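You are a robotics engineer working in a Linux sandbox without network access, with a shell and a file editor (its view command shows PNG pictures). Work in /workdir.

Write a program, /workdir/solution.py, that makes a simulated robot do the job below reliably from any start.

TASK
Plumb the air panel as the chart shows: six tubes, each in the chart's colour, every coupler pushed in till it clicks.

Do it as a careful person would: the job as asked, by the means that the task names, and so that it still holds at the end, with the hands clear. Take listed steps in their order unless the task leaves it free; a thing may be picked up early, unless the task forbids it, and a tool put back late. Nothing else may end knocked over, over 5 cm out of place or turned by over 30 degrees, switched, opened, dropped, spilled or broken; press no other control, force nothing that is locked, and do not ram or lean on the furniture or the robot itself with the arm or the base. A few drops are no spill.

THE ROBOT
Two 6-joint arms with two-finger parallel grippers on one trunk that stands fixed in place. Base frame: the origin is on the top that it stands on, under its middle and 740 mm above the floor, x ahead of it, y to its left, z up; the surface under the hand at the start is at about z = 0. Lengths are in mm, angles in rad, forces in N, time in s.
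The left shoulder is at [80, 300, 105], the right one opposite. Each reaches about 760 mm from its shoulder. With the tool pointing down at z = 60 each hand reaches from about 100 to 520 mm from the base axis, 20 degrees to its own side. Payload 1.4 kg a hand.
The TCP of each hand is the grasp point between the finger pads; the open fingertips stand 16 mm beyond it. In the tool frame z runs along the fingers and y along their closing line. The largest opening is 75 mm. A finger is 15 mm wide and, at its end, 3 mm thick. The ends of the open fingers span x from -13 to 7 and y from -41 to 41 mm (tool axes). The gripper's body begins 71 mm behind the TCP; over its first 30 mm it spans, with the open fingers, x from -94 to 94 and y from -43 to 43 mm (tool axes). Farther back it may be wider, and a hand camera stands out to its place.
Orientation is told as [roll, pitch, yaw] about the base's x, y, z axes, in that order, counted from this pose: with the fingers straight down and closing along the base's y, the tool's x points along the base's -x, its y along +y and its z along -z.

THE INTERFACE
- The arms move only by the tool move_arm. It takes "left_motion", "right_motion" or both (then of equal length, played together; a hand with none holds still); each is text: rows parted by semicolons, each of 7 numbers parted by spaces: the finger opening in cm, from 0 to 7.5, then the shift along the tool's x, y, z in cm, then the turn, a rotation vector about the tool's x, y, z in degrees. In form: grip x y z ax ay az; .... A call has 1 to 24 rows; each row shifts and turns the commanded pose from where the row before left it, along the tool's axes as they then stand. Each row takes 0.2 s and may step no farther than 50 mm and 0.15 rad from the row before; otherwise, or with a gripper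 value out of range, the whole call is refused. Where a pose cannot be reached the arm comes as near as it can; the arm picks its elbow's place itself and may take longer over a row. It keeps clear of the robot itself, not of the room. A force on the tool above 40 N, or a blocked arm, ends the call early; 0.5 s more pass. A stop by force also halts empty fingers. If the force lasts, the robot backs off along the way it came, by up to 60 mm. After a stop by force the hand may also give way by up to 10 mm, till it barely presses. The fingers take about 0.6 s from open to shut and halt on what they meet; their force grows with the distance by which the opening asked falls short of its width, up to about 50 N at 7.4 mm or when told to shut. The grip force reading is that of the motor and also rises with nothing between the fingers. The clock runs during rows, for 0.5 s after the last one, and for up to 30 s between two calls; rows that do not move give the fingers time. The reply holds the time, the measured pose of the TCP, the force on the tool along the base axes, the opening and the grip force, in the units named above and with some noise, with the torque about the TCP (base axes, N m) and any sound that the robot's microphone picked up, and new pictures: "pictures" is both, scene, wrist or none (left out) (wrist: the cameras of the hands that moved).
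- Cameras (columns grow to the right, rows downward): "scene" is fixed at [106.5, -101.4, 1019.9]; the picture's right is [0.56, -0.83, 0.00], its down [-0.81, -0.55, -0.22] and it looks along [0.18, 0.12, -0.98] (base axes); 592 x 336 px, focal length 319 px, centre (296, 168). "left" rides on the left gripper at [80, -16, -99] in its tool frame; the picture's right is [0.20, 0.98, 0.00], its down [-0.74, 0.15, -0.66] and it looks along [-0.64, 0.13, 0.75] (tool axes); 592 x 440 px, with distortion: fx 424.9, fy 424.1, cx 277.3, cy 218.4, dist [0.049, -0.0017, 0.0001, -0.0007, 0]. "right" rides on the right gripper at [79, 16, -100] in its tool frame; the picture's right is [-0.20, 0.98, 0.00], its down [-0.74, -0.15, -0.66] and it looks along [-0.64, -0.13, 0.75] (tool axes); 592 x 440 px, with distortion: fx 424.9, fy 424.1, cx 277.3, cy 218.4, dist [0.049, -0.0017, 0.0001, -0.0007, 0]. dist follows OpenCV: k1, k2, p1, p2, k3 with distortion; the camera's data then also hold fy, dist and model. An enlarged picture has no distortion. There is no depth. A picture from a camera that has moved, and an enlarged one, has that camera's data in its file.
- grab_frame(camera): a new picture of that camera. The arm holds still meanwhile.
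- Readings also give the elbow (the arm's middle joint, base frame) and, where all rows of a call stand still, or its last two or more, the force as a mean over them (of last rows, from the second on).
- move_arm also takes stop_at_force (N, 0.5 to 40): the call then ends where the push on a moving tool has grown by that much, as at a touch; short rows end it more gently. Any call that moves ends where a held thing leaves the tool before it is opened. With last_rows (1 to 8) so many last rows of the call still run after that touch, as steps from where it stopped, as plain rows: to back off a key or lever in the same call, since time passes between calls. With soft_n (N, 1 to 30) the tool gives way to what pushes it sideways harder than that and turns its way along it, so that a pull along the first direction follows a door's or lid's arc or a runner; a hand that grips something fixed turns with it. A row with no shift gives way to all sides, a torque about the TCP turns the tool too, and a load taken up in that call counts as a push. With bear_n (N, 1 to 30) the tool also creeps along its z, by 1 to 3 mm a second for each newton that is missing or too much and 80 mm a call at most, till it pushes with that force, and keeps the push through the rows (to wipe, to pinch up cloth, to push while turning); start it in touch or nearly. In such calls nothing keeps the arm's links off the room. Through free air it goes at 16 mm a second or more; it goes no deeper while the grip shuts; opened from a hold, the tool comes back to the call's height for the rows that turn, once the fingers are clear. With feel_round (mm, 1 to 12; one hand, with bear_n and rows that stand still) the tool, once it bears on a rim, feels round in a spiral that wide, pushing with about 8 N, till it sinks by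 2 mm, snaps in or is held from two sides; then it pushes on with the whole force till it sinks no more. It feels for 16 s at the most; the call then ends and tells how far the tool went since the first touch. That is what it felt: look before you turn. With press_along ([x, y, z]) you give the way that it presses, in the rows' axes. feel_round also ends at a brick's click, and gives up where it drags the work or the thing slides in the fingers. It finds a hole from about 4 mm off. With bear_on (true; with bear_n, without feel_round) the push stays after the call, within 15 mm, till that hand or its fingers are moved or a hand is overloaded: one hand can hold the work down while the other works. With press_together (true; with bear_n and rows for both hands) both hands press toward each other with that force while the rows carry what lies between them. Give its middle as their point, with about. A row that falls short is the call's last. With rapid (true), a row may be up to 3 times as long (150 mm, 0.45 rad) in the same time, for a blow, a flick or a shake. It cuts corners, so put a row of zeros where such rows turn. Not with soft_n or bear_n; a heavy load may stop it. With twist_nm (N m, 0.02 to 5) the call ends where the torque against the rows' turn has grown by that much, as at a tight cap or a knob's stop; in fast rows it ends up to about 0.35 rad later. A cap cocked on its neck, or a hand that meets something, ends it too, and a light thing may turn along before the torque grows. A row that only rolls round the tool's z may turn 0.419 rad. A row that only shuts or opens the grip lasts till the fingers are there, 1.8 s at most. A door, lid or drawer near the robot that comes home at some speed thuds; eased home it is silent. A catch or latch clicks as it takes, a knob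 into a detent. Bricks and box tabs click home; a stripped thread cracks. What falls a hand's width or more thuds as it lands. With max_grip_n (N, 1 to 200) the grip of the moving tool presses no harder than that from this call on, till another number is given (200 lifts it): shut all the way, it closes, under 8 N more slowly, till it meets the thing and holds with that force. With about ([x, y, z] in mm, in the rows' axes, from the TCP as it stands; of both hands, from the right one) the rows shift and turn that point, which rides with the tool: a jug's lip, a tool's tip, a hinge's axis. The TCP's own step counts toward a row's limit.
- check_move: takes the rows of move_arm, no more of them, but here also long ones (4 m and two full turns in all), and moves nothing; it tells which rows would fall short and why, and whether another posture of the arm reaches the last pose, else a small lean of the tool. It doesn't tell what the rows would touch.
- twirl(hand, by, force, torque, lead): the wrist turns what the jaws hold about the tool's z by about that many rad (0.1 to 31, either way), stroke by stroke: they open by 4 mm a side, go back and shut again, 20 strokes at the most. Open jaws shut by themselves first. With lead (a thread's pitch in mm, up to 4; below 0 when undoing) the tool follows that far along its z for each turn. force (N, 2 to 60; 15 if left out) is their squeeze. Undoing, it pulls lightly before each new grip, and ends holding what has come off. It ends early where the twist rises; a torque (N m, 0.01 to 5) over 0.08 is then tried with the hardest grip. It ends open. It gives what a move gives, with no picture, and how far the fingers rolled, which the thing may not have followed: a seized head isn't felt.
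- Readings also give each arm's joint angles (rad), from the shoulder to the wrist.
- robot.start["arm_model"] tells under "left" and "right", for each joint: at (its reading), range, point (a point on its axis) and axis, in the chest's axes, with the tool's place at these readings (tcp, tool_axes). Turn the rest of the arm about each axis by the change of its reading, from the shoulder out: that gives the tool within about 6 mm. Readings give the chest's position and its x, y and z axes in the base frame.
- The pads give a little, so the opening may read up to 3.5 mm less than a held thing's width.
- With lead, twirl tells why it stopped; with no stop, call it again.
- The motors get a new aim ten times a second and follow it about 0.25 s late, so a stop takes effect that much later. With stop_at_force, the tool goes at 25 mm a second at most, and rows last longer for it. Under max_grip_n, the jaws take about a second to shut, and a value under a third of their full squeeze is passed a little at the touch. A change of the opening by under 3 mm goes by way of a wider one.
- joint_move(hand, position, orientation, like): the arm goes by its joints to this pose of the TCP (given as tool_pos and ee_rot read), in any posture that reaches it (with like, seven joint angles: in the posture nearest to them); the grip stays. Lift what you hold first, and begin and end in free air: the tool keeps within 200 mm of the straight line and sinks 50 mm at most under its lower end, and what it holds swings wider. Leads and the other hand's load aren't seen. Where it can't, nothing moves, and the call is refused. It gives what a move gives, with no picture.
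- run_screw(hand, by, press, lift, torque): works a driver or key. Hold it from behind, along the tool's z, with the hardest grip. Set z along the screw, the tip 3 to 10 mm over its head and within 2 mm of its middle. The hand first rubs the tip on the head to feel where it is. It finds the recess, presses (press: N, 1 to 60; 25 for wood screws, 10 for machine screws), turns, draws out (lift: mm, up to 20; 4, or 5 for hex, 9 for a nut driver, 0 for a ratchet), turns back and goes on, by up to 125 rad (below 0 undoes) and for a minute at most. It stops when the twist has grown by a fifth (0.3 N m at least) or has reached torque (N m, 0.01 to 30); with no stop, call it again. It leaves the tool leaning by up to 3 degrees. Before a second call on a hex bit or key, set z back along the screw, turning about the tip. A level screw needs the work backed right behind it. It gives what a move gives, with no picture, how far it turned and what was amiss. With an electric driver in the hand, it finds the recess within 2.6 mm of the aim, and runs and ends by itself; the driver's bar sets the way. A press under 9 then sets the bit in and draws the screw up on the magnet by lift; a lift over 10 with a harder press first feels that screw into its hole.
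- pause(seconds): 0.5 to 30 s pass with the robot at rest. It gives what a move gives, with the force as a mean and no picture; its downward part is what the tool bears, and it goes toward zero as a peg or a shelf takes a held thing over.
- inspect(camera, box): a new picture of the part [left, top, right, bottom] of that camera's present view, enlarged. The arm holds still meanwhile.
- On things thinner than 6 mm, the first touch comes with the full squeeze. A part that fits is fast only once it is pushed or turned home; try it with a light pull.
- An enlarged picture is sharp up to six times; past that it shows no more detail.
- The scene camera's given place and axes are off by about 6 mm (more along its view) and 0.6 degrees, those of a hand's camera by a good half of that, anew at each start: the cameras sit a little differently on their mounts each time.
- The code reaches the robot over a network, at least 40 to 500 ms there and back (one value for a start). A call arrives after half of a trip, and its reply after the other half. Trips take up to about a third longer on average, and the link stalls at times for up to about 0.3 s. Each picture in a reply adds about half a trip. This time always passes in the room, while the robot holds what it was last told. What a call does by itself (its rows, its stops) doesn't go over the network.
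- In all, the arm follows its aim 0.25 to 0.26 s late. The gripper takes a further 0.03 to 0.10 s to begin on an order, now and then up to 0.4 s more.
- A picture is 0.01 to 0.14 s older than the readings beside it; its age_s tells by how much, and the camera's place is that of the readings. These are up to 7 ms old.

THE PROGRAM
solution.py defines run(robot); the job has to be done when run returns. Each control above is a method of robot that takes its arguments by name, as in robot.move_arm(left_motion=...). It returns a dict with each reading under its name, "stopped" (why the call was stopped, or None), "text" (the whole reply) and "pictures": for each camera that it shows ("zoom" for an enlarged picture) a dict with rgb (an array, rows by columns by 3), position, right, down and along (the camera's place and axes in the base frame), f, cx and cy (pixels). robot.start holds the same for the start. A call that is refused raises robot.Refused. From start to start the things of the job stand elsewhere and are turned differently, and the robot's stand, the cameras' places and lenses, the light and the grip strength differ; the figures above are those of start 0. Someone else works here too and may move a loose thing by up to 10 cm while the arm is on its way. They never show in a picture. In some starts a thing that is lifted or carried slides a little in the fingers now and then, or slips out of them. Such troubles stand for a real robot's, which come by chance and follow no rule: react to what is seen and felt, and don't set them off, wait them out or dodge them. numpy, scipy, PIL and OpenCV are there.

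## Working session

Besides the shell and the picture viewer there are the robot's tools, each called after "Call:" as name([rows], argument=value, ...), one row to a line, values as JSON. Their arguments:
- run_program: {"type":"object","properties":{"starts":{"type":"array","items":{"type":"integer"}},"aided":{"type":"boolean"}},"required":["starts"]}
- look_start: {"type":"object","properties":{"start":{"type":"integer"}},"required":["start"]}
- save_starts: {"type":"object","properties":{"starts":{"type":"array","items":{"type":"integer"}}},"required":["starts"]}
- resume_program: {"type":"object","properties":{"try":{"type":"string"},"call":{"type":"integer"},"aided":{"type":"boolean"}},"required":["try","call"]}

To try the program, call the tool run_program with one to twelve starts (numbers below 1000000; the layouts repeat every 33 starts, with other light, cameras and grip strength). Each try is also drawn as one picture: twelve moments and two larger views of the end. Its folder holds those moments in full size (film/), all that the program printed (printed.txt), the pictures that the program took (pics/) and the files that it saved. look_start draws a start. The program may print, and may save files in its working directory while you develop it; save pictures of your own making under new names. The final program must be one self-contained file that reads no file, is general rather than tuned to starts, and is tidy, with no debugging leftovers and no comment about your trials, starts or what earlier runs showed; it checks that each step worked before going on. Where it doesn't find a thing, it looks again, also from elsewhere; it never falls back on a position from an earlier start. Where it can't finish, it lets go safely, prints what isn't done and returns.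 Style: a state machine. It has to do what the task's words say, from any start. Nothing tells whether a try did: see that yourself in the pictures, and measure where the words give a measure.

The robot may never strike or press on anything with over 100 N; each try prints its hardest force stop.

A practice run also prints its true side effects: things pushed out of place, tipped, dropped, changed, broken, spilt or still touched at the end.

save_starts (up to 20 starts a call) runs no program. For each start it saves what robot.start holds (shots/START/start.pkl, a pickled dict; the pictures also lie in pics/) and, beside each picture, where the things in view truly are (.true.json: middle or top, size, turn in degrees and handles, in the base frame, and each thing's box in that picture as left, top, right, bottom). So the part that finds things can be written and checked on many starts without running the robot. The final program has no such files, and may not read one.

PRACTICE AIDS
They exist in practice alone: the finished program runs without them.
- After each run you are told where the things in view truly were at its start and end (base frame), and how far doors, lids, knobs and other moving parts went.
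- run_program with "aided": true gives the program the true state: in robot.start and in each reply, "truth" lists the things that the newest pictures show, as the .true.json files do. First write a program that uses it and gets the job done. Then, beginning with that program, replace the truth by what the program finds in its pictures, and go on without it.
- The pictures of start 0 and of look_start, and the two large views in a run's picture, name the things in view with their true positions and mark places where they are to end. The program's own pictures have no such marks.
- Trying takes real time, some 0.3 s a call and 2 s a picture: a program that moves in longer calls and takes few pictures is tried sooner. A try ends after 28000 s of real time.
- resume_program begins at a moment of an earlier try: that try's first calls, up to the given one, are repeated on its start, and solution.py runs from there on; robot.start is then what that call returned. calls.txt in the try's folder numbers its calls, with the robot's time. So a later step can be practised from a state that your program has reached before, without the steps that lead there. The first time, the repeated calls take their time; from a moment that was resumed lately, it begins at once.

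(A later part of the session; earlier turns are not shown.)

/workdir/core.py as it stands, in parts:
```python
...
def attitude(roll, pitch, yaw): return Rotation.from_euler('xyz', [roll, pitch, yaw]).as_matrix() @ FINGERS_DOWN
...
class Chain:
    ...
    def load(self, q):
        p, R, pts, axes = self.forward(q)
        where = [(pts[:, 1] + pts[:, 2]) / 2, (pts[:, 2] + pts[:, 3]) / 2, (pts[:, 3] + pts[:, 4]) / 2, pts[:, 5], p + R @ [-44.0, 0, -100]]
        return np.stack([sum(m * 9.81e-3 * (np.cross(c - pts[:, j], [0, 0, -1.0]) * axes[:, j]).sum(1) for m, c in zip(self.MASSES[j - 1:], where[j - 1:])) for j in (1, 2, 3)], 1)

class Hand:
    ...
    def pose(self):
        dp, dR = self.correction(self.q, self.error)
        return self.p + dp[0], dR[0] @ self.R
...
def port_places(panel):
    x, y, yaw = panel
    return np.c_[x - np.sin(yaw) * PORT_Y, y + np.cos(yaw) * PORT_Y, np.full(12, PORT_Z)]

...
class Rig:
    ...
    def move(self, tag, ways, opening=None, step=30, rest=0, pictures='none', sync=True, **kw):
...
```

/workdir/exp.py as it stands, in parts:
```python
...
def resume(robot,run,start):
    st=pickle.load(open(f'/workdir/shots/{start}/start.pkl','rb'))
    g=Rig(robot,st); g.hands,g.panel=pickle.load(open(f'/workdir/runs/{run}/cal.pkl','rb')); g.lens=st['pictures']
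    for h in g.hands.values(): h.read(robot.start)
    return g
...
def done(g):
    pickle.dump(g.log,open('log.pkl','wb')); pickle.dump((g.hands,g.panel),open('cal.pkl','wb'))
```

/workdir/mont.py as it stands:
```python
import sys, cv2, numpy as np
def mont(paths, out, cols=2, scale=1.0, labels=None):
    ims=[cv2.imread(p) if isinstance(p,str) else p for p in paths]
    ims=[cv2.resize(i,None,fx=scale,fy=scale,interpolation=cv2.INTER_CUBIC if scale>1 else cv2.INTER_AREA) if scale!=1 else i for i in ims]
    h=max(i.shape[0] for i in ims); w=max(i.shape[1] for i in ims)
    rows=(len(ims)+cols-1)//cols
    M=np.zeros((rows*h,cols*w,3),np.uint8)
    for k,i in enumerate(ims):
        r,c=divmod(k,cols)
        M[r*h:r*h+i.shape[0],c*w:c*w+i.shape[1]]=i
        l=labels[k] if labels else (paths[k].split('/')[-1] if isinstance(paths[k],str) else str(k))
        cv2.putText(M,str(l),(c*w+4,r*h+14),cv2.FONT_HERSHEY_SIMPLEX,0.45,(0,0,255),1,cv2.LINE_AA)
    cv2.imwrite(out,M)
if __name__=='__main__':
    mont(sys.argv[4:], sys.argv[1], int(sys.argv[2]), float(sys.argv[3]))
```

```bash
cd /workdir && ls && cat core.py && cat exp.py && cat solution.py && cat show.py
```

```text
__pycache__
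core.py
exp.py
fit0.py
fit1.py
lib.py
mont.py
pics
runs
shots
show.py
solution.py
start0
tips.py
v
vis0.py
import numpy as np, cv2
from scipy.optimize import least_squares
from scipy.ndimage import map_coordinates
from scipy.spatial.transform import Rotation

FINGERS_DOWN = np.diag([-1.0, 1.0, -1.0])
JOINTS = [0, 1, 3, 4, 5, 6]
PORT_Y = np.array([310, 230, 180, 100, 60, 20, -20, -60, -100, -180, -230, -310.0])
PORT_Z = 40.0
RING_R = 9.0
STIFFNESS = np.array([80, 80, 80, 10, 10, 10.0])

def unit(v):
    v = np.asarray(v, float)
    return v / np.linalg.norm(v, axis=-1, keepdims=True)
def turn(v): return Rotation.from_rotvec(v).as_matrix()
def turn_of(R): return Rotation.from_matrix(R).as_rotvec()
def attitude(roll, pitch, yaw): return Rotation.from_euler('xyz', [roll, pitch, yaw]).as_matrix() @ FINGERS_DOWN
def angles_of(R): return Rotation.from_matrix(R @ FINGERS_DOWN).as_euler('xyz')

class View:
    def __init__(self, pic):
        self.rgb = pic['rgb']
        self.f = np.array([pic['f'], pic.get('fy', pic['f'])], float)
        self.c = np.array([pic['cx'], pic['cy']], float)
        self.dist = np.asarray(pic.get('dist', np.zeros(5)), float)
        self.pos = np.asarray(pic['position'], float)
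        self.axes = np.c_[pic['right'], pic['down'], pic['along']]
    def pixels(self, xy):
        k1, k2, p1, p2, k3 = self.dist
        x, y = xy[..., 0], xy[..., 1]
        r2 = x * x + y * y
        g = 1 + r2 * (k1 + r2 * (k2 + r2 * k3))
        return self.c + self.f * np.stack([x * g + 2 * p1 * x * y + p2 * (r2 + 2 * x * x), y * g + p1 * (r2 + 2 * y * y) + 2 * p2 * x * y], -1)
    def slopes(self, uv):
        uv = np.asarray(uv, float)
        xy = (uv - self.c) / self.f
        for _ in range(5):
            xy = xy + (uv - self.pixels(xy)) / self.f
        return xy
    def project(self, P):
        C = (np.asarray(P, float) - self.pos) @ self.axes
        return self.pixels(C[..., :2] / np.maximum(C[..., 2:], 1.0))
    def rays(self, uv):
        xy = self.slopes(uv)
        return np.concatenate([xy, np.ones_like(xy[..., :1])], -1) @ self.axes.T
    def meet(self, uv, point, normal):
        d = self.rays(uv)
        return self.pos + d * (((point - self.pos) @ normal) / (d @ normal))[..., None]

def sample(img, uv):
    uv = np.asarray(uv, np.float32) - 0.5
    flat = uv.reshape(-1, uv.shape[-2], 2)
    out = cv2.remap(img, flat[..., 0], flat[..., 1], cv2.INTER_LINEAR, borderMode=cv2.BORDER_REPLICATE)
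    return out.reshape(uv.shape[:-1] + img.shape[2:])

def warmth(rgb):
    f = cv2.GaussianBlur(rgb.astype(np.float32), (0, 0), 0.7)
    w = (f[..., 0] - f[..., 2]) / (f.sum(2) / 3 + 10)
    return w - np.median(w[f.max(2) > np.percentile(f.max(2), 45)])

def find_rings(view):
    """Whole brass rings: (slopes of the centre, depth by size)."""
    w = warmth(view.rgb)
    f = cv2.GaussianBlur(view.rgb.astype(np.float32), (0, 0), 0.6)
    chroma = f[..., 0] - f[..., 2]
    found = []
    for level in (0.42, 0.3, 0.58):
        contours, tree = cv2.findContours((w > level).astype(np.uint8), cv2.RETR_CCOMP, cv2.CHAIN_APPROX_NONE)
        for c, node in zip(contours, tree[0] if contours else []):
            if node[3] >= 0 or node[2] < 0 or len(c) < 25: continue
            (x, y), (a, b), t = cv2.fitEllipse(c)
            mid = np.array([x, y]) + 0.5
            if any(np.linalg.norm(mid - m) < 6 for m, _, _ in found) or b > 2.2 * a: continue
            t = np.radians(t); E = np.array([[np.cos(t), np.sin(t)], [-np.sin(t), np.cos(t)]])
            if np.std(np.linalg.norm((c[:, 0] + 0.5 - mid) @ E.T / [a / 2, b / 2], axis=1)) * b / 2 > 0.6: continue
            th = np.linspace(0, 2 * np.pi, 48, endpoint=False)
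            e = np.c_[np.cos(th) * (a + 1) / 2, np.sin(th) * (b + 1) / 2] @ E
            s = np.linspace(-1, 1, 29) * min(3.5, a / 7)
            v = sample(chroma, mid + e[:, None] + unit(e)[:, None] * s[:, None])
            hi, lo = v[:, :3].mean(1, keepdims=True), v[:, -3:].mean(1, keepdims=True)
            if np.min(hi - lo) < 0.3 * np.median(hi - lo): continue
            edge = mid + e + unit(e) * (s[0] + np.trapezoid(np.clip((v - lo) / (hi - lo), 0, 1), s, axis=1))[:, None]
            d = view.rays(mid); n = unit(np.r_[1.0, 0, 0])
            P = view.meet(edge, view.pos + 200 * d, n) - (view.pos + 200 * d)
            (y, z), (p, q), _ = cv2.fitEllipse(P[:, 1:].astype(np.float32))
            if q > 1.35 * p: continue
            centre = view.project(view.pos + 200 * d + [0, y, z])
            found.append((mid, view.slopes(centre), 200 * 2 * RING_R / np.sqrt(p * q)))
    return [(xy, depth) for _, xy, depth in found]

class Chain:
    """The arm's kinematics from its model."""
    MASSES = (1.0, 0.8, 0.4, 0.4, 0.6)
    def __init__(self, start, side):
        m = start['arm_model'][side]
        chest = np.array(start['chest position'])
        self.at = np.array(m['at'])[JOINTS]
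        self.range = np.array(m['range'])[JOINTS]
        self.point = np.array(m['point'])[JOINTS] + chest
        self.axis = unit(np.array(m['axis'])[JOINTS])
        self.tcp = np.array(m['tcp']) + chest
        self.tool = Rotation.from_matrix(np.array(m['tool_axes']).T).as_matrix()
        self.cross = np.array([np.cross(np.eye(3), a) for a in self.axis])
    def forward(self, q):
        q = np.atleast_2d(q)
        R = np.tile(np.eye(3), (len(q), 1, 1)); t = np.zeros((len(q), 3)); points, axes = [], []
        for i in range(6):
            points.append(R @ self.point[i] + t); axes.append(R @ self.axis[i])
            a = (q[:, i] - self.at[i])[:, None, None]; K = self.cross[i]
            R = R @ (np.eye(3) + np.sin(a) * K + (1 - np.cos(a)) * (K @ K))
            t = points[-1] - R @ self.point[i]
        return R @ self.tcp + t, R @ self.tool, np.stack(points, 1), np.stack(axes, 1)
    def jacobian(self, q):
        p, R, points, axes = (x[0] for x in self.forward(q))
        return p, R, np.vstack([np.cross(axes, p - points).T, axes.T])
    def inverse(self, p, R, q=None):
        q = np.array(self.at if q is None else q, float)
        for _ in range(60):
            p1, R1, J = self.jacobian(q)
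            e = np.r_[p - p1, 200 * turn_of(R @ R1.T)]; J[3:] *= 200
            if np.abs(e).max() < 0.01:
                return q, np.minimum(q - self.range[:, 0], self.range[:, 1] - q).min()
            dq = np.linalg.solve(J.T @ J + 4 * np.eye(6), J.T @ e)
            q = q + dq * min(1, 0.4 / np.abs(dq).max())
        return q, -1.0
    def load(self, q):
        p, R, pts, axes = self.forward(q)
        where = [(pts[:, 1] + pts[:, 2]) / 2, (pts[:, 2] + pts[:, 3]) / 2, (pts[:, 3] + pts[:, 4]) / 2, pts[:, 5], p + R @ [-44.0, 0, -100]]
        return np.stack([sum(m * 9.81e-3 * (np.cross(c - pts[:, j], [0, 0, -1.0]) * axes[:, j]).sum(1) for m, c in zip(self.MASSES[j - 1:], where[j - 1:])) for j in (1, 2, 3)], 1)

class Hand:
    SPREAD = np.r_[np.radians([1, 1, 1, 3, 2, 3]), np.radians([0.2, 0.2, 0.4]), 3, 3, 3, np.radians([0.3, 0.3, 0.3])]
    def __init__(self, start, side):
        self.side = side; self.chain = Chain(start, side)
        self.error = np.zeros(15); self.expected = np.zeros(15); self.spread = self.SPREAD.copy(); self.sightings = []
        self.read(start)
        v = View(start['pictures'][side])
        self.mount_pos = self.R.T @ (v.pos - self.p); self.mount_axes = Rotation.from_matrix(self.R.T @ v.axes).as_matrix()
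        self.opening = self.gap; self.aim = (self.p, self.R)
    def read(self, reply):
        s = self.side
        self.p = np.array(reply[s + '_tool_pos']); self.R = attitude(*reply[s + '_ee_rot'])
        self.q = np.array(reply[s + '_joint angles'])[JOINTS]; self.gap = reply[s + '_finger_gap']
        self.force = np.array(reply[s + '_wrist_force'])
    def correction(self, q, error, load=None):
        q = np.atleast_2d(q)
        dq = np.tile(error[:6], (len(q), 1)); dq[:, 1:4] += error[6:9] * (self.chain.load(q) if load is None else load)
        p0, R0, _, _ = self.chain.forward(q); p1, R1, _, _ = self.chain.forward(q + dq)
        return p1 - p0, R1 @ R0.transpose(0, 2, 1)
    def pose(self):
        dp, dR = self.correction(self.q, self.error)
        return self.p + dp[0], dR[0] @ self.R
    def as_read(self, p, R):
        q, p1, R1 = self.q, p, R
        for _ in range(3):
            q, margin = self.chain.inverse(p1, R1, q)
            dp, dR = self.correction(q, self.error)
            p1, R1 = p - dp[0], dR[0].T @ R
        return p1, R1, q, margin
    def mount(self, error=None):
        error = self.error if error is None else error
        return self.mount_pos + error[9:12], turn(error[12:15]) @ self.mount_axes
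    def view(self, pic):
        v = View(pic); p, R = self.pose(); mp, mR = self.mount()
        v.pos, v.axes = p + R @ mp, R @ mR
        return v
    def note(self, ports, slopes):
        for k, xy in zip(ports, slopes):
            self.sightings.append(np.r_[self.q, self.p, self.R.ravel(), self.chain.load(self.q)[0], k, xy])
    def misfit(self, error, panel):
        S = np.array(self.sightings)
        dp, dR = self.correction(S[:, :6], error, S[:, 18:21]); R = dR @ S[:, 9:18].reshape(-1, 3, 3); mp, mR = self.mount(error)
        C = np.einsum('ni,nij->nj', port_places(panel)[S[:, 21].astype(int)] - (S[:, 6:9] + dp + R @ mp), R @ mR)
        return ((C[:, :2] / C[:, 2:] - S[:, 22:24]) * C[:, 2:]).ravel()

def port_places(panel):
    x, y, yaw = panel
    return np.c_[x - np.sin(yaw) * PORT_Y, y + np.cos(yaw) * PORT_Y, np.full(12, PORT_Z)]

def calibrate(hands, panel):
    hands = [h for h in hands if h.sightings]
    def residuals(x):
        out = [[x[2] / 0.05]]
        for i, h in enumerate(hands):
            e = x[3 + 15 * i:18 + 15 * i]
            r = h.misfit(e, x[:3]) / 0.8
            out += [(e - h.expected) / h.spread, r / (1 + r * r / 9) ** 0.25]
        return np.concatenate(out)
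    x = least_squares(residuals, np.concatenate([panel] + [h.error for h in hands]), x_scale=np.concatenate([[5, 5, 0.01]] + [h.spread for h in hands]), max_nfev=20).x
    for i, h in enumerate(hands): h.error = x[3 + 15 * i:18 + 15 * i]
    return x[:3]

def name_rings(view, rings):
    """Port numbers by the pattern of the gaps."""
    if len(rings) < 4: return None
    P = view.pos + np.array([np.r_[xy, 1] * d for xy, d in rings]) @ view.axes.T
    along = np.linalg.svd(P - P.mean(0))[2][0]; along *= np.sign(along[1])
    s = (P - P.mean(0)) @ along; tries = []
    for scale in (0.95, 0.975, 1, 1.025, 1.05):
        for shift in np.arange(-130, 131, 2.0):
            y = P[:, 1].mean() - shift + s * scale
            k = np.abs(y[:, None] - PORT_Y).argmin(1)
            tries.append((np.sqrt(np.mean((y - PORT_Y[k]) ** 2)), tuple(k)))
    cost, best = min(tries)
    rival = min(c for c, k in tries if k != best)
    if cost > 4 or rival < 2 * cost + 2 or len(set(best)) < len(best): return None
    return list(best), np.r_[P[:, 0].mean(), (P[:, 1] - PORT_Y[list(best)]).mean(), 0]

def match_rings(view, rings, panel, within):
    C = (port_places(panel) - view.pos) @ view.axes; ks, xys = [], []
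    for xy, depth in rings:
        miss = np.linalg.norm(C[:, :2] - xy * C[:, 2:], axis=1); k = miss.argmin()
        if miss[k] < within and abs(depth / C[k, 2] - 1) < 0.15: ks.append(k); xys.append(xy)
    return ks, xys

class Rig:
    def __init__(self, robot, model=None):
        self.robot = robot; model = model or robot.start
        self.hands = {s: Hand(model, s) for s in ('left', 'right')}
        for h in self.hands.values(): h.read(robot.start)
        self.reply = robot.start; self.log = [('start', robot.start)]; self.panel = None; self.verbose = True
    def rec(self, tag, r, sides=()):
        self.log.append((tag, r))
        if 'time' in r:
            self.reply = r
            for h in self.hands.values(): h.read(r)
        for s in sides if self.verbose else ():
            h = self.hands[s]; p, R = h.pose()
            print(len(self.log) - 1, tag, 't=%.1f' % r['time'], s[0], np.round(p, 1), np.round(np.degrees(angles_of(R)), 1), 'F', h.force, 'gap', h.gap, r['stopped'] or '')
        for l in r['text'].split('\n'):
            if not l.startswith(('time', 'left_', 'right_', 'chest', 'left joints', 'right joints', 'taken')) and 'times; it' not in l: print('   >>', l)
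        return r
    def rows(self, h, way, step=30, rest=0):
        p0, R0 = h.aim; out = []
        for w in way:
            p, R, q, margin = h.as_read(np.asarray(w[0], float), w[1])
            if len(w) > 2:
                _, _, J = h.chain.jacobian(q); p1, R1, _, _ = h.chain.forward([q, q + J[:3].T @ w[2] / 1000 / STIFFNESS])
                p, R = p + p1[1] - p1[0], R1[1] @ R1[0].T @ R
            if margin < 0.02: print('!! unreachable', p)
            rv = turn_of(R0.T @ R); n = int(max(1, np.ceil(np.linalg.norm(p - p0) / step), np.ceil(np.linalg.norm(rv) / 0.12)))
            for _ in range(n):
                out.append(np.r_[h.opening / 10, R0.T @ (p - p0) / n / 10, np.degrees(rv / n)]); R0 = R0 @ turn(rv / n)
            p0 = p
        h.aim = (p0, R0)
        return out + [np.r_[h.opening / 10, np.zeros(6)]] * rest
    def move(self, tag, ways, opening=None, step=30, rest=0, pictures='none', sync=True, **kw):
        M = {}
        for s, way in ways.items():
            h = self.hands[s]
            if opening is not None: h.opening = opening
            if sync: h.aim = (h.p, h.R)
            M[s] = self.rows(h, way, step, rest)
        n = max(map(len, M.values()))
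        a = {s + '_motion': '; '.join(' '.join('%.4f' % x for x in row) for row in m + [np.r_[self.hands[s].opening / 10, np.zeros(6)]] * (n - len(m))) for s, m in M.items()}
        r = self.robot.move_arm(pictures=pictures, **a, **kw); r['aim'] = {s: h.aim for s, h in self.hands.items()}
        return self.rec(tag, r, M)
    def zoom(self, s, P, w):
        h = self.hands[s]; v = h.view(self.lens[s]); u = v.project(P)
        box = np.round([u[0] - w, u[1] - w * .743, u[0] + w, u[1] + w * .743]).astype(int).tolist()
        return self.rec('zoom', self.robot.inspect(camera=s, box=box))
    def survey(self):
        self.lens = self.robot.start['pictures']; waiting = []
        for x, y, z, pitch, yaw in ((330, 300, 130, -.35, -.25), (260, 220, 140, -.1, .15), (300, 170, 110, -.5, -.35), (380, 190, 70, -.5, .2), (380, 280, 80, -.45, 0)):
            r = self.move('survey', {s: [([x, y * g, z], attitude(0, pitch, yaw * g))] for s, g in (('left', 1), ('right', -1))}, opening=0, pictures='wrist')
            for s, h in self.hands.items():
                v = h.view(r['pictures'][s]); rings = find_rings(v); named = name_rings(v, rings)
                print('   rings', s, len(rings), named)
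                if named:
                    h.note(named[0], [xy for xy, _ in rings])
                    if self.panel is None: self.panel = named[1]
                else: waiting.append((h, r, rings))
        self.panel = calibrate(self.hands.values(), self.panel)
        for h, r, rings in waiting:
            h.read(r); h.note(*match_rings(h.view(r['pictures'][h.side]), rings, self.panel, 15)); h.read(self.reply)
        self.panel = calibrate(self.hands.values(), self.panel)
        print('panel', self.panel)
        for h in self.hands.values(): print(h.side, len(h.sightings), np.round(np.degrees(h.error[:9]), 2), np.round(h.error[9:12], 1), 'rms', np.std(h.misfit(h.error, self.panel)))
import sys, pickle
from core import *
np.set_printoptions(precision=2,suppress=True,linewidth=200)
def resume(robot,run,start):
    st=pickle.load(open(f'/workdir/shots/{start}/start.pkl','rb'))
    g=Rig(robot,st); g.hands,g.panel=pickle.load(open(f'/workdir/runs/{run}/cal.pkl','rb')); g.lens=st['pictures']
    for h in g.hands.values(): h.read(robot.start)
    return g
def truth(g,name):
    for t in g.reply.get('truth',[]):
        if name in t['name'] and 'coupler' in t['name']: print('      T',t['name'],t['centre'],t['yaw']+90,t['tilt'])
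def done(g):
    pickle.dump(g.log,open('log.pkl','wb')); pickle.dump((g.hands,g.panel),open('cal.pkl','wb'))
import sys; sys.path.insert(0,'/workdir')
from exp import *
def run(robot):
    g=resume(robot,'008_start2',2); h=g.hands['left']; h.opening=0
    g.panel=calibrate(g.hands.values(),g.panel); print(g.panel,[np.std(x.misfit(x.error,g.panel)) for x in g.hands.values()])
    try:
        p,R=h.pose(); print('touch pose',p)
        g.move('raise',{'left':[(p+[0,0,2],R)]},opening=32)
        g.move('shut',{'left':[]},opening=0,rest=4)
        p,R=h.pose(); ct=R.T@(np.array([379,175,7.])-p); ct[1]=0; print('in hand',ct)
        g.move('lift',{'left':[(p+[0,0,35],R)]})
        port=port_places(g.panel)[4]; R=attitude(0,-.45,g.panel[2]); n=np.array([np.cos(g.panel[2]),np.sin(g.panel[2]),0])
        at=lambda d,o=(0,0,0):(port-n*(22+d)-R@ct+o,R)
        g.move('carry',{'left':[at(30)]})
        g.verbose=False
        for ax in (1,2,0):
            for o in (1,2,3,4,3,2,1,0,-1,-2,-3,-4,-2,0):
                g.move('step',{'left':[at(30,np.eye(3)[ax]*o)]},sync=False); print(ax,o,h.pose()[0]-at(30)[0])
        g.verbose=True
        g.move('near',{'left':[at(5)]},sync=False)
        g.move('near',{'left':[at(4)]},pictures='wrist'); truth(g,'blue'); print('want',at(4)[0])
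        p,R_=h.pose(); g.zoom('left',p+R@[-5,0,12],70)
        for d,F in ((0,0),(-3,1),(-6,2),(-9,3),(-12,4),(-12,6),(-12,8),(-12,10),(-12,12),(-12,15),(-12,18)):
            g.move('push%d'%F,{'left':[at(d)+(n*F,)]},step=5,sync=False,rest=2)
            if 'click' in g.reply['text']: break
        g.grab=g.rec('g',robot.grab_frame(camera='left')); truth(g,'blue')
        p,R_=h.pose(); g.zoom('left',p+R@[-5,0,12],70)
        g.move('relax',{'left':[(p,R_)]},step=10,sync=False)
        g.move('open',{'left':[]},opening=26,rest=3,sync=False)
        g.move('up',{'left':[(p+[-10,0,40],R_),(p+[-100,60,70],R_)]},pictures='both'); truth(g,'blue')
    finally: done(g)
import sys,pickle,numpy as np,cv2
from mont import mont
def pics(run,items,gamma=1.0):
    L=pickle.load(open(f'runs/{run}/log.pkl','rb')); out=[];lab=[]
    for it in items:
        n,_,c=str(it).partition(':'); P=L[int(n)][1]['pictures']
        for k in P:
            if c and not k.startswith(c): continue
            im=P[k]['rgb'][...,::-1]; out.append((255*(im/255.)**gamma).astype(np.uint8)); lab.append(f'{n} {L[int(n)][0]} {k}')
    return out,lab
if __name__=='__main__':
    ims,lab=pics(sys.argv[1],sys.argv[5:],float(sys.argv[4])); mont(ims,'v/a.png',int(sys.argv[2]),float(sys.argv[3]),lab)
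```

```bash
cd /workdir && sed -i 's/for h in g.hands.values(): h.read(robot.start)/for h in g.hands.values(): h.read(robot.start); h.aim=(h.p,h.R)/' exp.py && cat runs/008_start2/calls.txt | tail -20
```

```text
7 13.3 s move_arm
8 13.3 s inspect
9 13.4 s inspect
10 13.5 s inspect
11 13.6 s inspect
12 15.3 s move_arm
13 15.4 s inspect
14 15.5 s inspect
15 15.5 s inspect
16 15.6 s inspect
17 17.4 s move_arm
18 17.4 s inspect
19 17.5 s inspect
20 19.3 s move_arm
21 19.4 s inspect
22 19.4 s inspect
23 20.6 s move_arm
24 23.4 s move_arm
25 24.2 s move_arm
26 26.6 s move_arm
```

Call:
resume_program(try="008_start2", call=26, aided=true)

```text
start 2: the program ran to its end; ended at 89 s after 65 calls; force stops 0; side effects: none; picture: runs/011_start2/film.png
truly, at the start (base frame, mm): black air tube middle [255.0, 311.0, 4.0]; black coupler middle [347.0, 370.0, 7.0], turned -74.0 degrees; black coupler middle [364.0, 309.0, 7.0], turned -74.0 degrees; blue air tube middle [271.0, 186.0, 4.0]; blue coupler middle [368.0, 237.0, 7.0], turned -79.0 degrees; blue coupler middle [380.0, 174.0, 7.0], turned -79.0 degrees; yellow air tube middle [273.0, 47.0, 4.0]; yellow coupler middle [381.0, 61.0, 7.0], turned -100.0 degrees; yellow coupler middle [371.0, -2.0, 7.0], turned -100.0 degrees; blue air tube middle [247.0, -77.0, 4.0]; blue coupler middle [354.0, -60.0, 7.0], turned -98.0 degrees; blue coupler middle [345.0, -124.0, 7.0], turned -98.0 degrees; yellow air tube middle [214.0, -217.0, 4.0]; yellow coupler middle [310.0, -166.0, 7.0], turned -79.0 degrees; yellow coupler middle [322.0, -229.0, 7.0], turned -79.0 degrees; black air tube middle [286.0, -393.0, 4.0]
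truly, at the end (base frame, mm): black air tube middle [255.0, 311.0, 4.0]; black coupler middle [347.0, 370.0, 7.0], turned -74.0 degrees; black coupler middle [364.0, 309.0, 7.0], turned -74.0 degrees; blue air tube middle [314.0, 108.0, 15.0]; blue coupler middle [368.0, 237.0, 7.0], turned -43.0 degrees; blue coupler middle [435.0, 50.0, 40.0], turned -90.0 degrees; yellow air tube middle [273.0, 47.0, 4.0]; yellow coupler middle [381.0, 61.0, 7.0], turned -100.0 degrees; yellow coupler middle [371.0, -2.0, 7.0], turned -100.0 degrees; blue air tube middle [247.0, -77.0, 4.0]; blue coupler middle [354.0, -60.0, 7.0], turned -98.0 degrees; blue coupler middle [345.0, -124.0, 7.0], turned -98.0 degrees; yellow air tube middle [214.0, -217.0, 4.0]; yellow coupler middle [310.0, -166.0, 7.0], turned -79.0 degrees; yellow coupler middle [322.0, -229.0, 7.0], turned -79.0 degrees; black air tube middle [286.0, -393.0, 4.0]
1.92 -0.67  4.48]
2 2 [ 1.64 -0.68  3.58]
2 1 [ 1.07 -0.3   2.08]
2 0 [ 1.38 -0.3   1.68]
2 -1 [ 1.38 -0.3   1.58]
2 -2 [ 1.67 -0.5   0.28]
2 -3 [ 1.29 -0.12 -1.22]
2 -4 [ 1.82 -0.43 -2.54]
2 -2 [ 2.4  -0.42 -1.44]
2 0 [ 1.99 -0.4   0.67]
0 1 [2.79 0.4  0.67]
0 2 [ 3.17 -0.59  1.66]
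0 3 [4.68 0.62 1.56]
0 4 [5.48 0.52 1.55]
0 3 [5.48 0.52 1.65]
0 2 [4.29 0.31 1.16]
0 1 [3.99 0.61 0.66]
0 0 [ 2.5   0.8  -0.33]
0 -1 [ 1.01  0.69 -0.42]
0 -2 [0.29 0.1  0.29]
0 -3 [ 0.08 -0.3   0.59]
0 -4 [-1.11  0.09  0.  ]
0 -2 [ 0.28 -0.4   1.19]
0 0 [ 2.45 -0.28  1.39]
47 near t=64.8 l [415.5  49.5  53.6] [ -0.  -25.5   0.1] F [-3.2  0.2  2.7] gap 12.8 
48 near t=65.5 l [414.7  48.4  54.1] [ -0.2 -25.8  -0.2] F [ 0.9 -1.7  0.7] gap 12.8 
      T blue coupler [424.0, 50.0, 40.0] 1.0 90
      T blue coupler [354.0, -60.0, 7.0] -8.0 90
      T blue coupler [345.0, -124.0, 7.0] -8.0 90
want [414.2   49.36  53.96]
50 push0 t=66.8 l [416.   49.8  54. ] [  0.4 -25.5  -0.9] F [-1.8  0.5 -0.9] gap 12.8 
51 push1 t=68.2 l [418.7  50.4  54.5] [  0.8 -25.2  -0.9] F [-3.3  0.9 -2.4] gap 12.8 
52 push2 t=69.5 l [421.8  51.   55. ] [ -0.  -24.9  -0.6] F [-4.   0.5 -2. ] gap 12.8 
53 push3 t=70.9 l [423.3  50.8  55.2] [  0.1 -24.6  -0.7] F [-6.6  0.1 -2.3] gap 12.8 
54 push4 t=72.3 l [425.   51.1  55.8] [ -0.2 -24.2  -0.4] F [-7.8 -0.6 -1.2] gap 12.8 
55 push6 t=73.8 l [425.8  51.1  56.1] [ -0.7 -24.2  -0.2] F [-9.9 -0.2 -2.3] gap 12.8 
56 push8 t=75.4 l [430.3  50.9  56.4] [ -0.9 -24.7   0.3] F [-11.5  -0.1  -5.8] gap 12.8 
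   >> heard: snap
57 push10 t=77.0 l [431.4  51.1  56.8] [ -1.2 -24.4   0.5] F [-15.1   0.4  -7.6] gap 12.8 
58 push12 t=78.5 l [432.4  51.3  57.4] [ -1.5 -24.4   0.7] F [-17.4  -0.7  -9.6] gap 12.8 
59 push15 t=80.3 l [433.6  52.1  57.9] [ -2.  -24.4   1.2] F [-22.4  -0.5 -11.4] gap 12.8 
60 push18 t=82.2 l [434.6  52.3  59.4] [ -2.5 -24.2   1.7] F [-23.9  -1.3 -15.6] gap 12.8 
      T blue coupler [435.0, 50.0, 41.0] 0.0 87
      T blue coupler [354.0, -60.0, 7.0] -8.0 90
      T blue coupler [345.0, -124.0, 7.0] -8.0 90
63 relax t=85.3 l [427.5  50.8  56.4] [ -3.  -22.6   1.2] F [-2.5  0.8 -5.6] gap 12.8 
64 open t=87.1 l [427.2  50.8  56.1] [ -3.  -22.4   1.2] F [-0.4 -0.3  0.6] gap 25.8 
65 up t=88.9 l [338.3 111.4 130.2] [ -2.4 -26.4   1.7] F [ 1.6 -0.6  1.6] gap 25.8 
      T blue coupler [368.0, 237.0, 7.0] 47.0 90
      T blue coupler [435.0, 50.0, 40.0] 0.0 89
      T blue coupler [354.0, -60.0, 7.0] -8.0 90
      T blue coupler [345.0, -124.0, 7.0] -8.0 90
```

```bash
cd /workdir && head -50 runs/011_start2/printed.txt && python3 show.py 011_start2 3 1 0.8 48 49 61 62 65 && python3 -c "
import pickle
L=pickle.load(open('runs/011_start2/log.pkl','rb'))
r=L[56][1]
print(r.keys()); print(r['text'])"
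```

```text
[447.15 -10.82  -0.01] [np.float64(0.4593962333717448), np.float64(0.5590424424600429)]
touch pose [371.71 171.6   19.5 ]
1 raise t=27.9 l [372.1 171.8  20.7] [ -0.3 -26.   11.1] F [ 1.1 -1.  -0.8] gap 32.0 
2 shut t=29.4 l [372.1 171.8  20.9] [ -0.  -26.1  10.6] F [ 0.5  0.4 -0.7] gap 12.8 
in hand [-0.49  0.   15.73]
3 lift t=30.5 l [371.6 172.3  54.9] [  0.1 -26.   10.7] F [-0.8  1.1 -0.7] gap 12.8 
4 carry t=32.0 l [388.3  48.9  54.8] [ -0.3 -25.6  -0.1] F [-0.7  2.  -1.3] gap 12.8 
1 1 [ 1.37 -0.19  1.49]
1 2 [1.68 0.32 1.39]
1 3 [2.49 1.52 1.29]
1 4 [1.32 3.72 0.81]
1 3 [1.32 3.72 0.71]
1 2 [1.52 2.81 0.8 ]
1 1 [1.69 1.72 1.2 ]
1 0 [ 1.87 -0.39  1.29]
1 -1 [ 1.67 -1.19  1.78]
1 -2 [ 1.94 -1.99  1.37]
1 -3 [ 2.44 -2.59  1.26]
1 -4 [ 2.22 -3.49  1.46]
1 -2 [ 1.46 -2.41  0.75]
1 0 [ 2.17 -0.6   0.87]
2 1 [0.88 0.01 1.89]
2 2 [0.76 0.42 2.7 ]
2 3 [ 1.44 -0.07  3.7 ]
2 4 [ 2.34 -0.37  4.88]
2 3 [ 1.92 -0.67  4.48]
2 2 [ 1.64 -0.68  3.58]
2 1 [ 1.07 -0.3   2.08]
2 0 [ 1.38 -0.3   1.68]
2 -1 [ 1.38 -0.3   1.58]
2 -2 [ 1.67 -0.5   0.28]
2 -3 [ 1.29 -0.12 -1.22]
2 -4 [ 1.82 -0.43 -2.54]
2 -2 [ 2.4  -0.42 -1.44]
2 0 [ 1.99 -0.4   0.67]
0 1 [2.79 0.4  0.67]
0 2 [ 3.17 -0.59  1.66]
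0 3 [4.68 0.62 1.56]
0 4 [5.48 0.52 1.55]
0 3 [5.48 0.52 1.65]
0 2 [4.29 0.31 1.16]
0 1 [3.99 0.61 0.66]
0 0 [ 2.5   0.8  -0.33]
0 -1 [ 1.01  0.69 -0.42]
0 -2 [0.29 0.1  0.29]
0 -3 [ 0.08 -0.3   0.59]
0 -4 [-1.11  0.09  0.  ]
0 -2 [ 0.28 -0.4   1.19]
0 0 [ 2.45 -0.28  1.39]
47 near t=64.8 l [415.5  49.5  53.6] [ -0.  -25.5   0.1] F [-3.2  0.2  2.7] gap 12.8 
dict_keys(['stopped', 'text', 'time', 'left_tool_pos', 'left_ee_rot', 'left_wrist_force', 'left_mean force', 'left_torque', 'left_finger_gap', 'left_gripper_force', 'left_joint angles', 'left_elbow', 'right_tool_pos', 'right_ee_rot', 'right_wrist_force', 'right_mean force', 'right_torque', 'right_finger_gap', 'right_gripper_force', 'right_joint angles', 'right_elbow', "left joints allow a turn about the tool's z of", 'chest position', 'chest axes', 'heard', 'truth', 'pictures', 'aim'])
time: 75.4
left_tool_pos: [428.8, 53.8, 52.9]
left_ee_rot: [-0.023, -0.42, 0.054]
left_wrist_force: [-11.5, -0.1, -5.8]
left_mean force: [-11.11, -0.12, -4.81]
left_torque: [-0.06, 0.17, -0.01]
left_finger_gap: 12.8
left_gripper_force: 53.3
left_joint angles: [0.621, 0.496, 0.0, 1.494, 0.801, 1.81, 0.627]
left_elbow: [178.1, 215.1, 337.1]
right_tool_pos: [329.9, -332.0, 120.2]
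right_ee_rot: [-0.023, -0.297, 0.079]
right_wrist_force: [-0.1, -0.1, 0.0]
right_mean force: [0.06, -0.17, -0.04]
right_torque: [0.01, 0.02, -0.03]
right_finger_gap: 0.0
right_gripper_force: 40.7
right_joint angles: [-0.108, -0.112, 0.0, 1.941, 1.016, 1.539, -0.178]
right_elbow: [51.0, -299.0, 367.1]
left joints allow a turn about the tool's z of: [2.793, -1.396]
chest position: [-0.1, -0.1, 105.0]
chest axes: [[1.0, 0.0, -0.0001], [0.0, 1.0, 0.0], [0.0001, 0.0, 1.0]]
heard: snap
```

View /workdir/v/a.png

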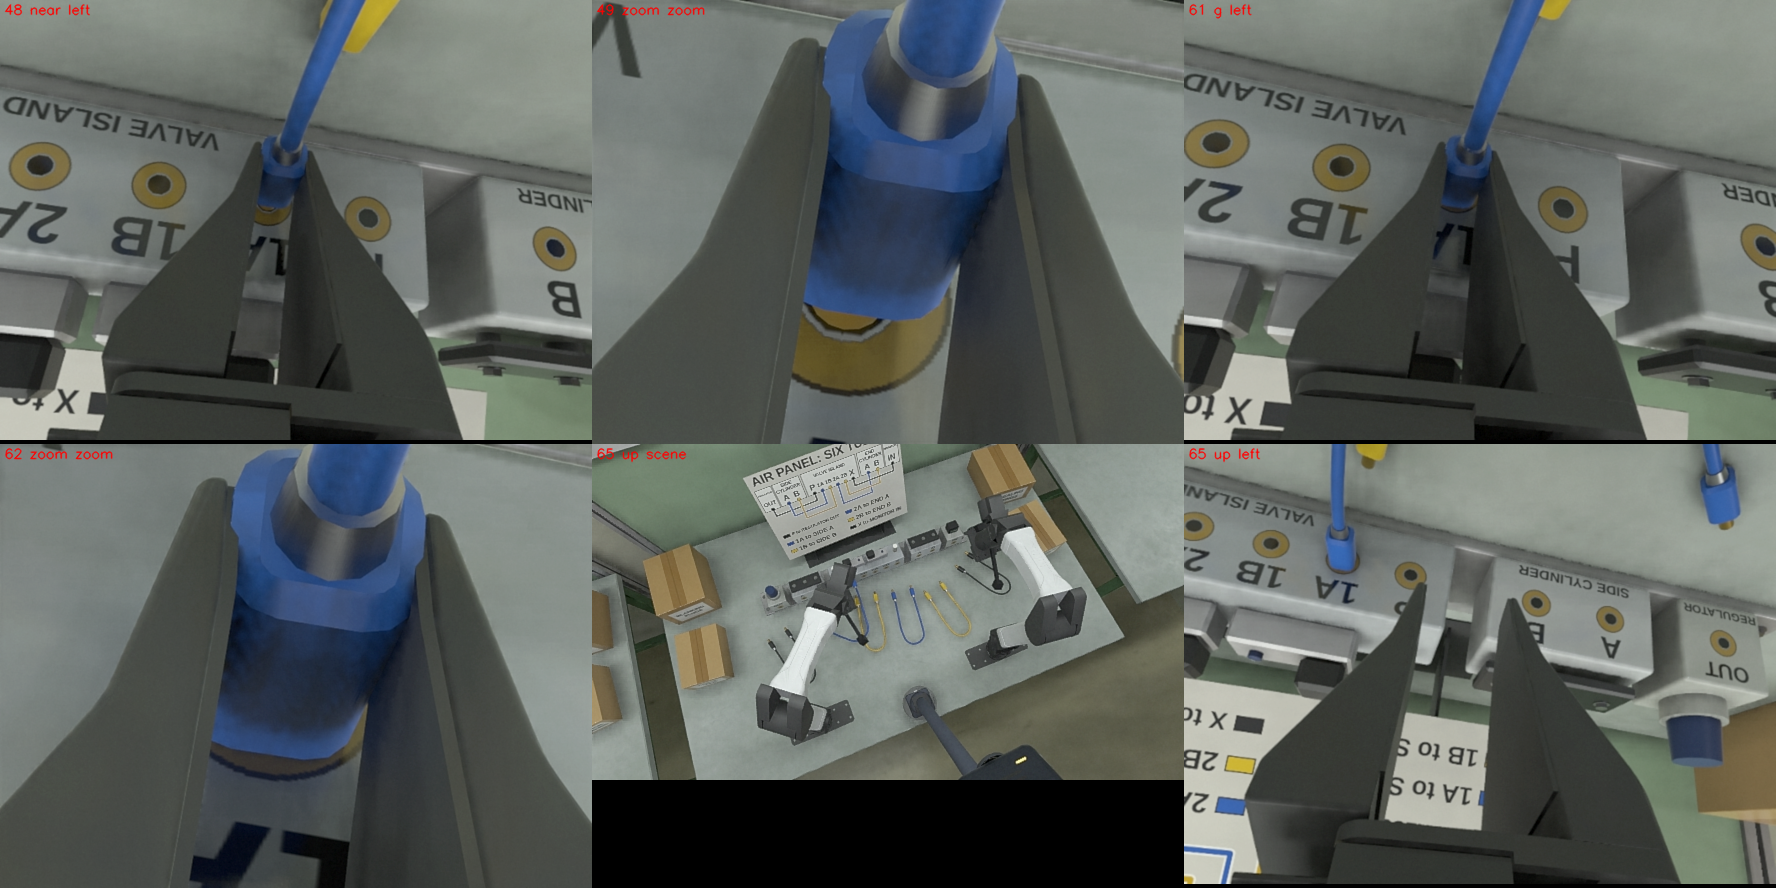

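```bash
cd /workdir && sed -n 28,34p runs/011_start2/calls.txt && cat > solution.py <<'E'
import sys; sys.path.insert(0,'/workdir')
from exp import *
def run(robot):
    g=resume(robot,'011_start2',2); h=g.hands['left']; h.opening=0
    try:
        ct=np.array([-.49,0,15.73]); R=attitude(0,-.45,0); n=np.array([1.,0,0])
        tt=ct+R.T@n*22
        port=port_places(g.panel)[4]+[-1.8,1,0]
        at=lambda d,o=(0,0,0):(port-n*d-R@tt+o,R)
        tip=lambda:h.pose()[0]+h.pose()[1]@tt-port
        g.verbose=False
        for o in [(0,y,0) for y in (-5,-4,-3,-2,0,2,3,4,5)]+[(0,0,z) for z in (-5,-4,-3,-2,2,3,4,5)]:
            o=np.array(o,float); c=o.copy()
            g.move('back',{'left':[at(12,c)]},sync=False)
            for i in range(3):
                g.move('near',{'left':[at(5,c)]},sync=False); e=tip()-o; e[0]=0
                if np.abs(e).max()<.5: break
                c-=e
            t0=tip(); out=[]
            for d,F in ((0,0),(-2,2),(-4,3),(-4,5)):
                r=g.move('push',{'left':[at(d,c)+(n*F,)]},step=4,sync=False,rest=2); out+=[tip(),r['left_mean force'][0]]
                if 'heard' in r or tip()[0]>6: break
            print(o[1:],t0,'|',*out)
            if 'heard' in r: break
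            g.move('back',{'left':[at(5,c)+(-2*n,)]},sync=False)
    finally: done(g)
E
```

```text
28 29.4 s move_arm
29 30.5 s move_arm
30 32.0 s move_arm
31 32.8 s move_arm
32 33.6 s move_arm
33 34.3 s move_arm
34 35.1 s move_arm
```

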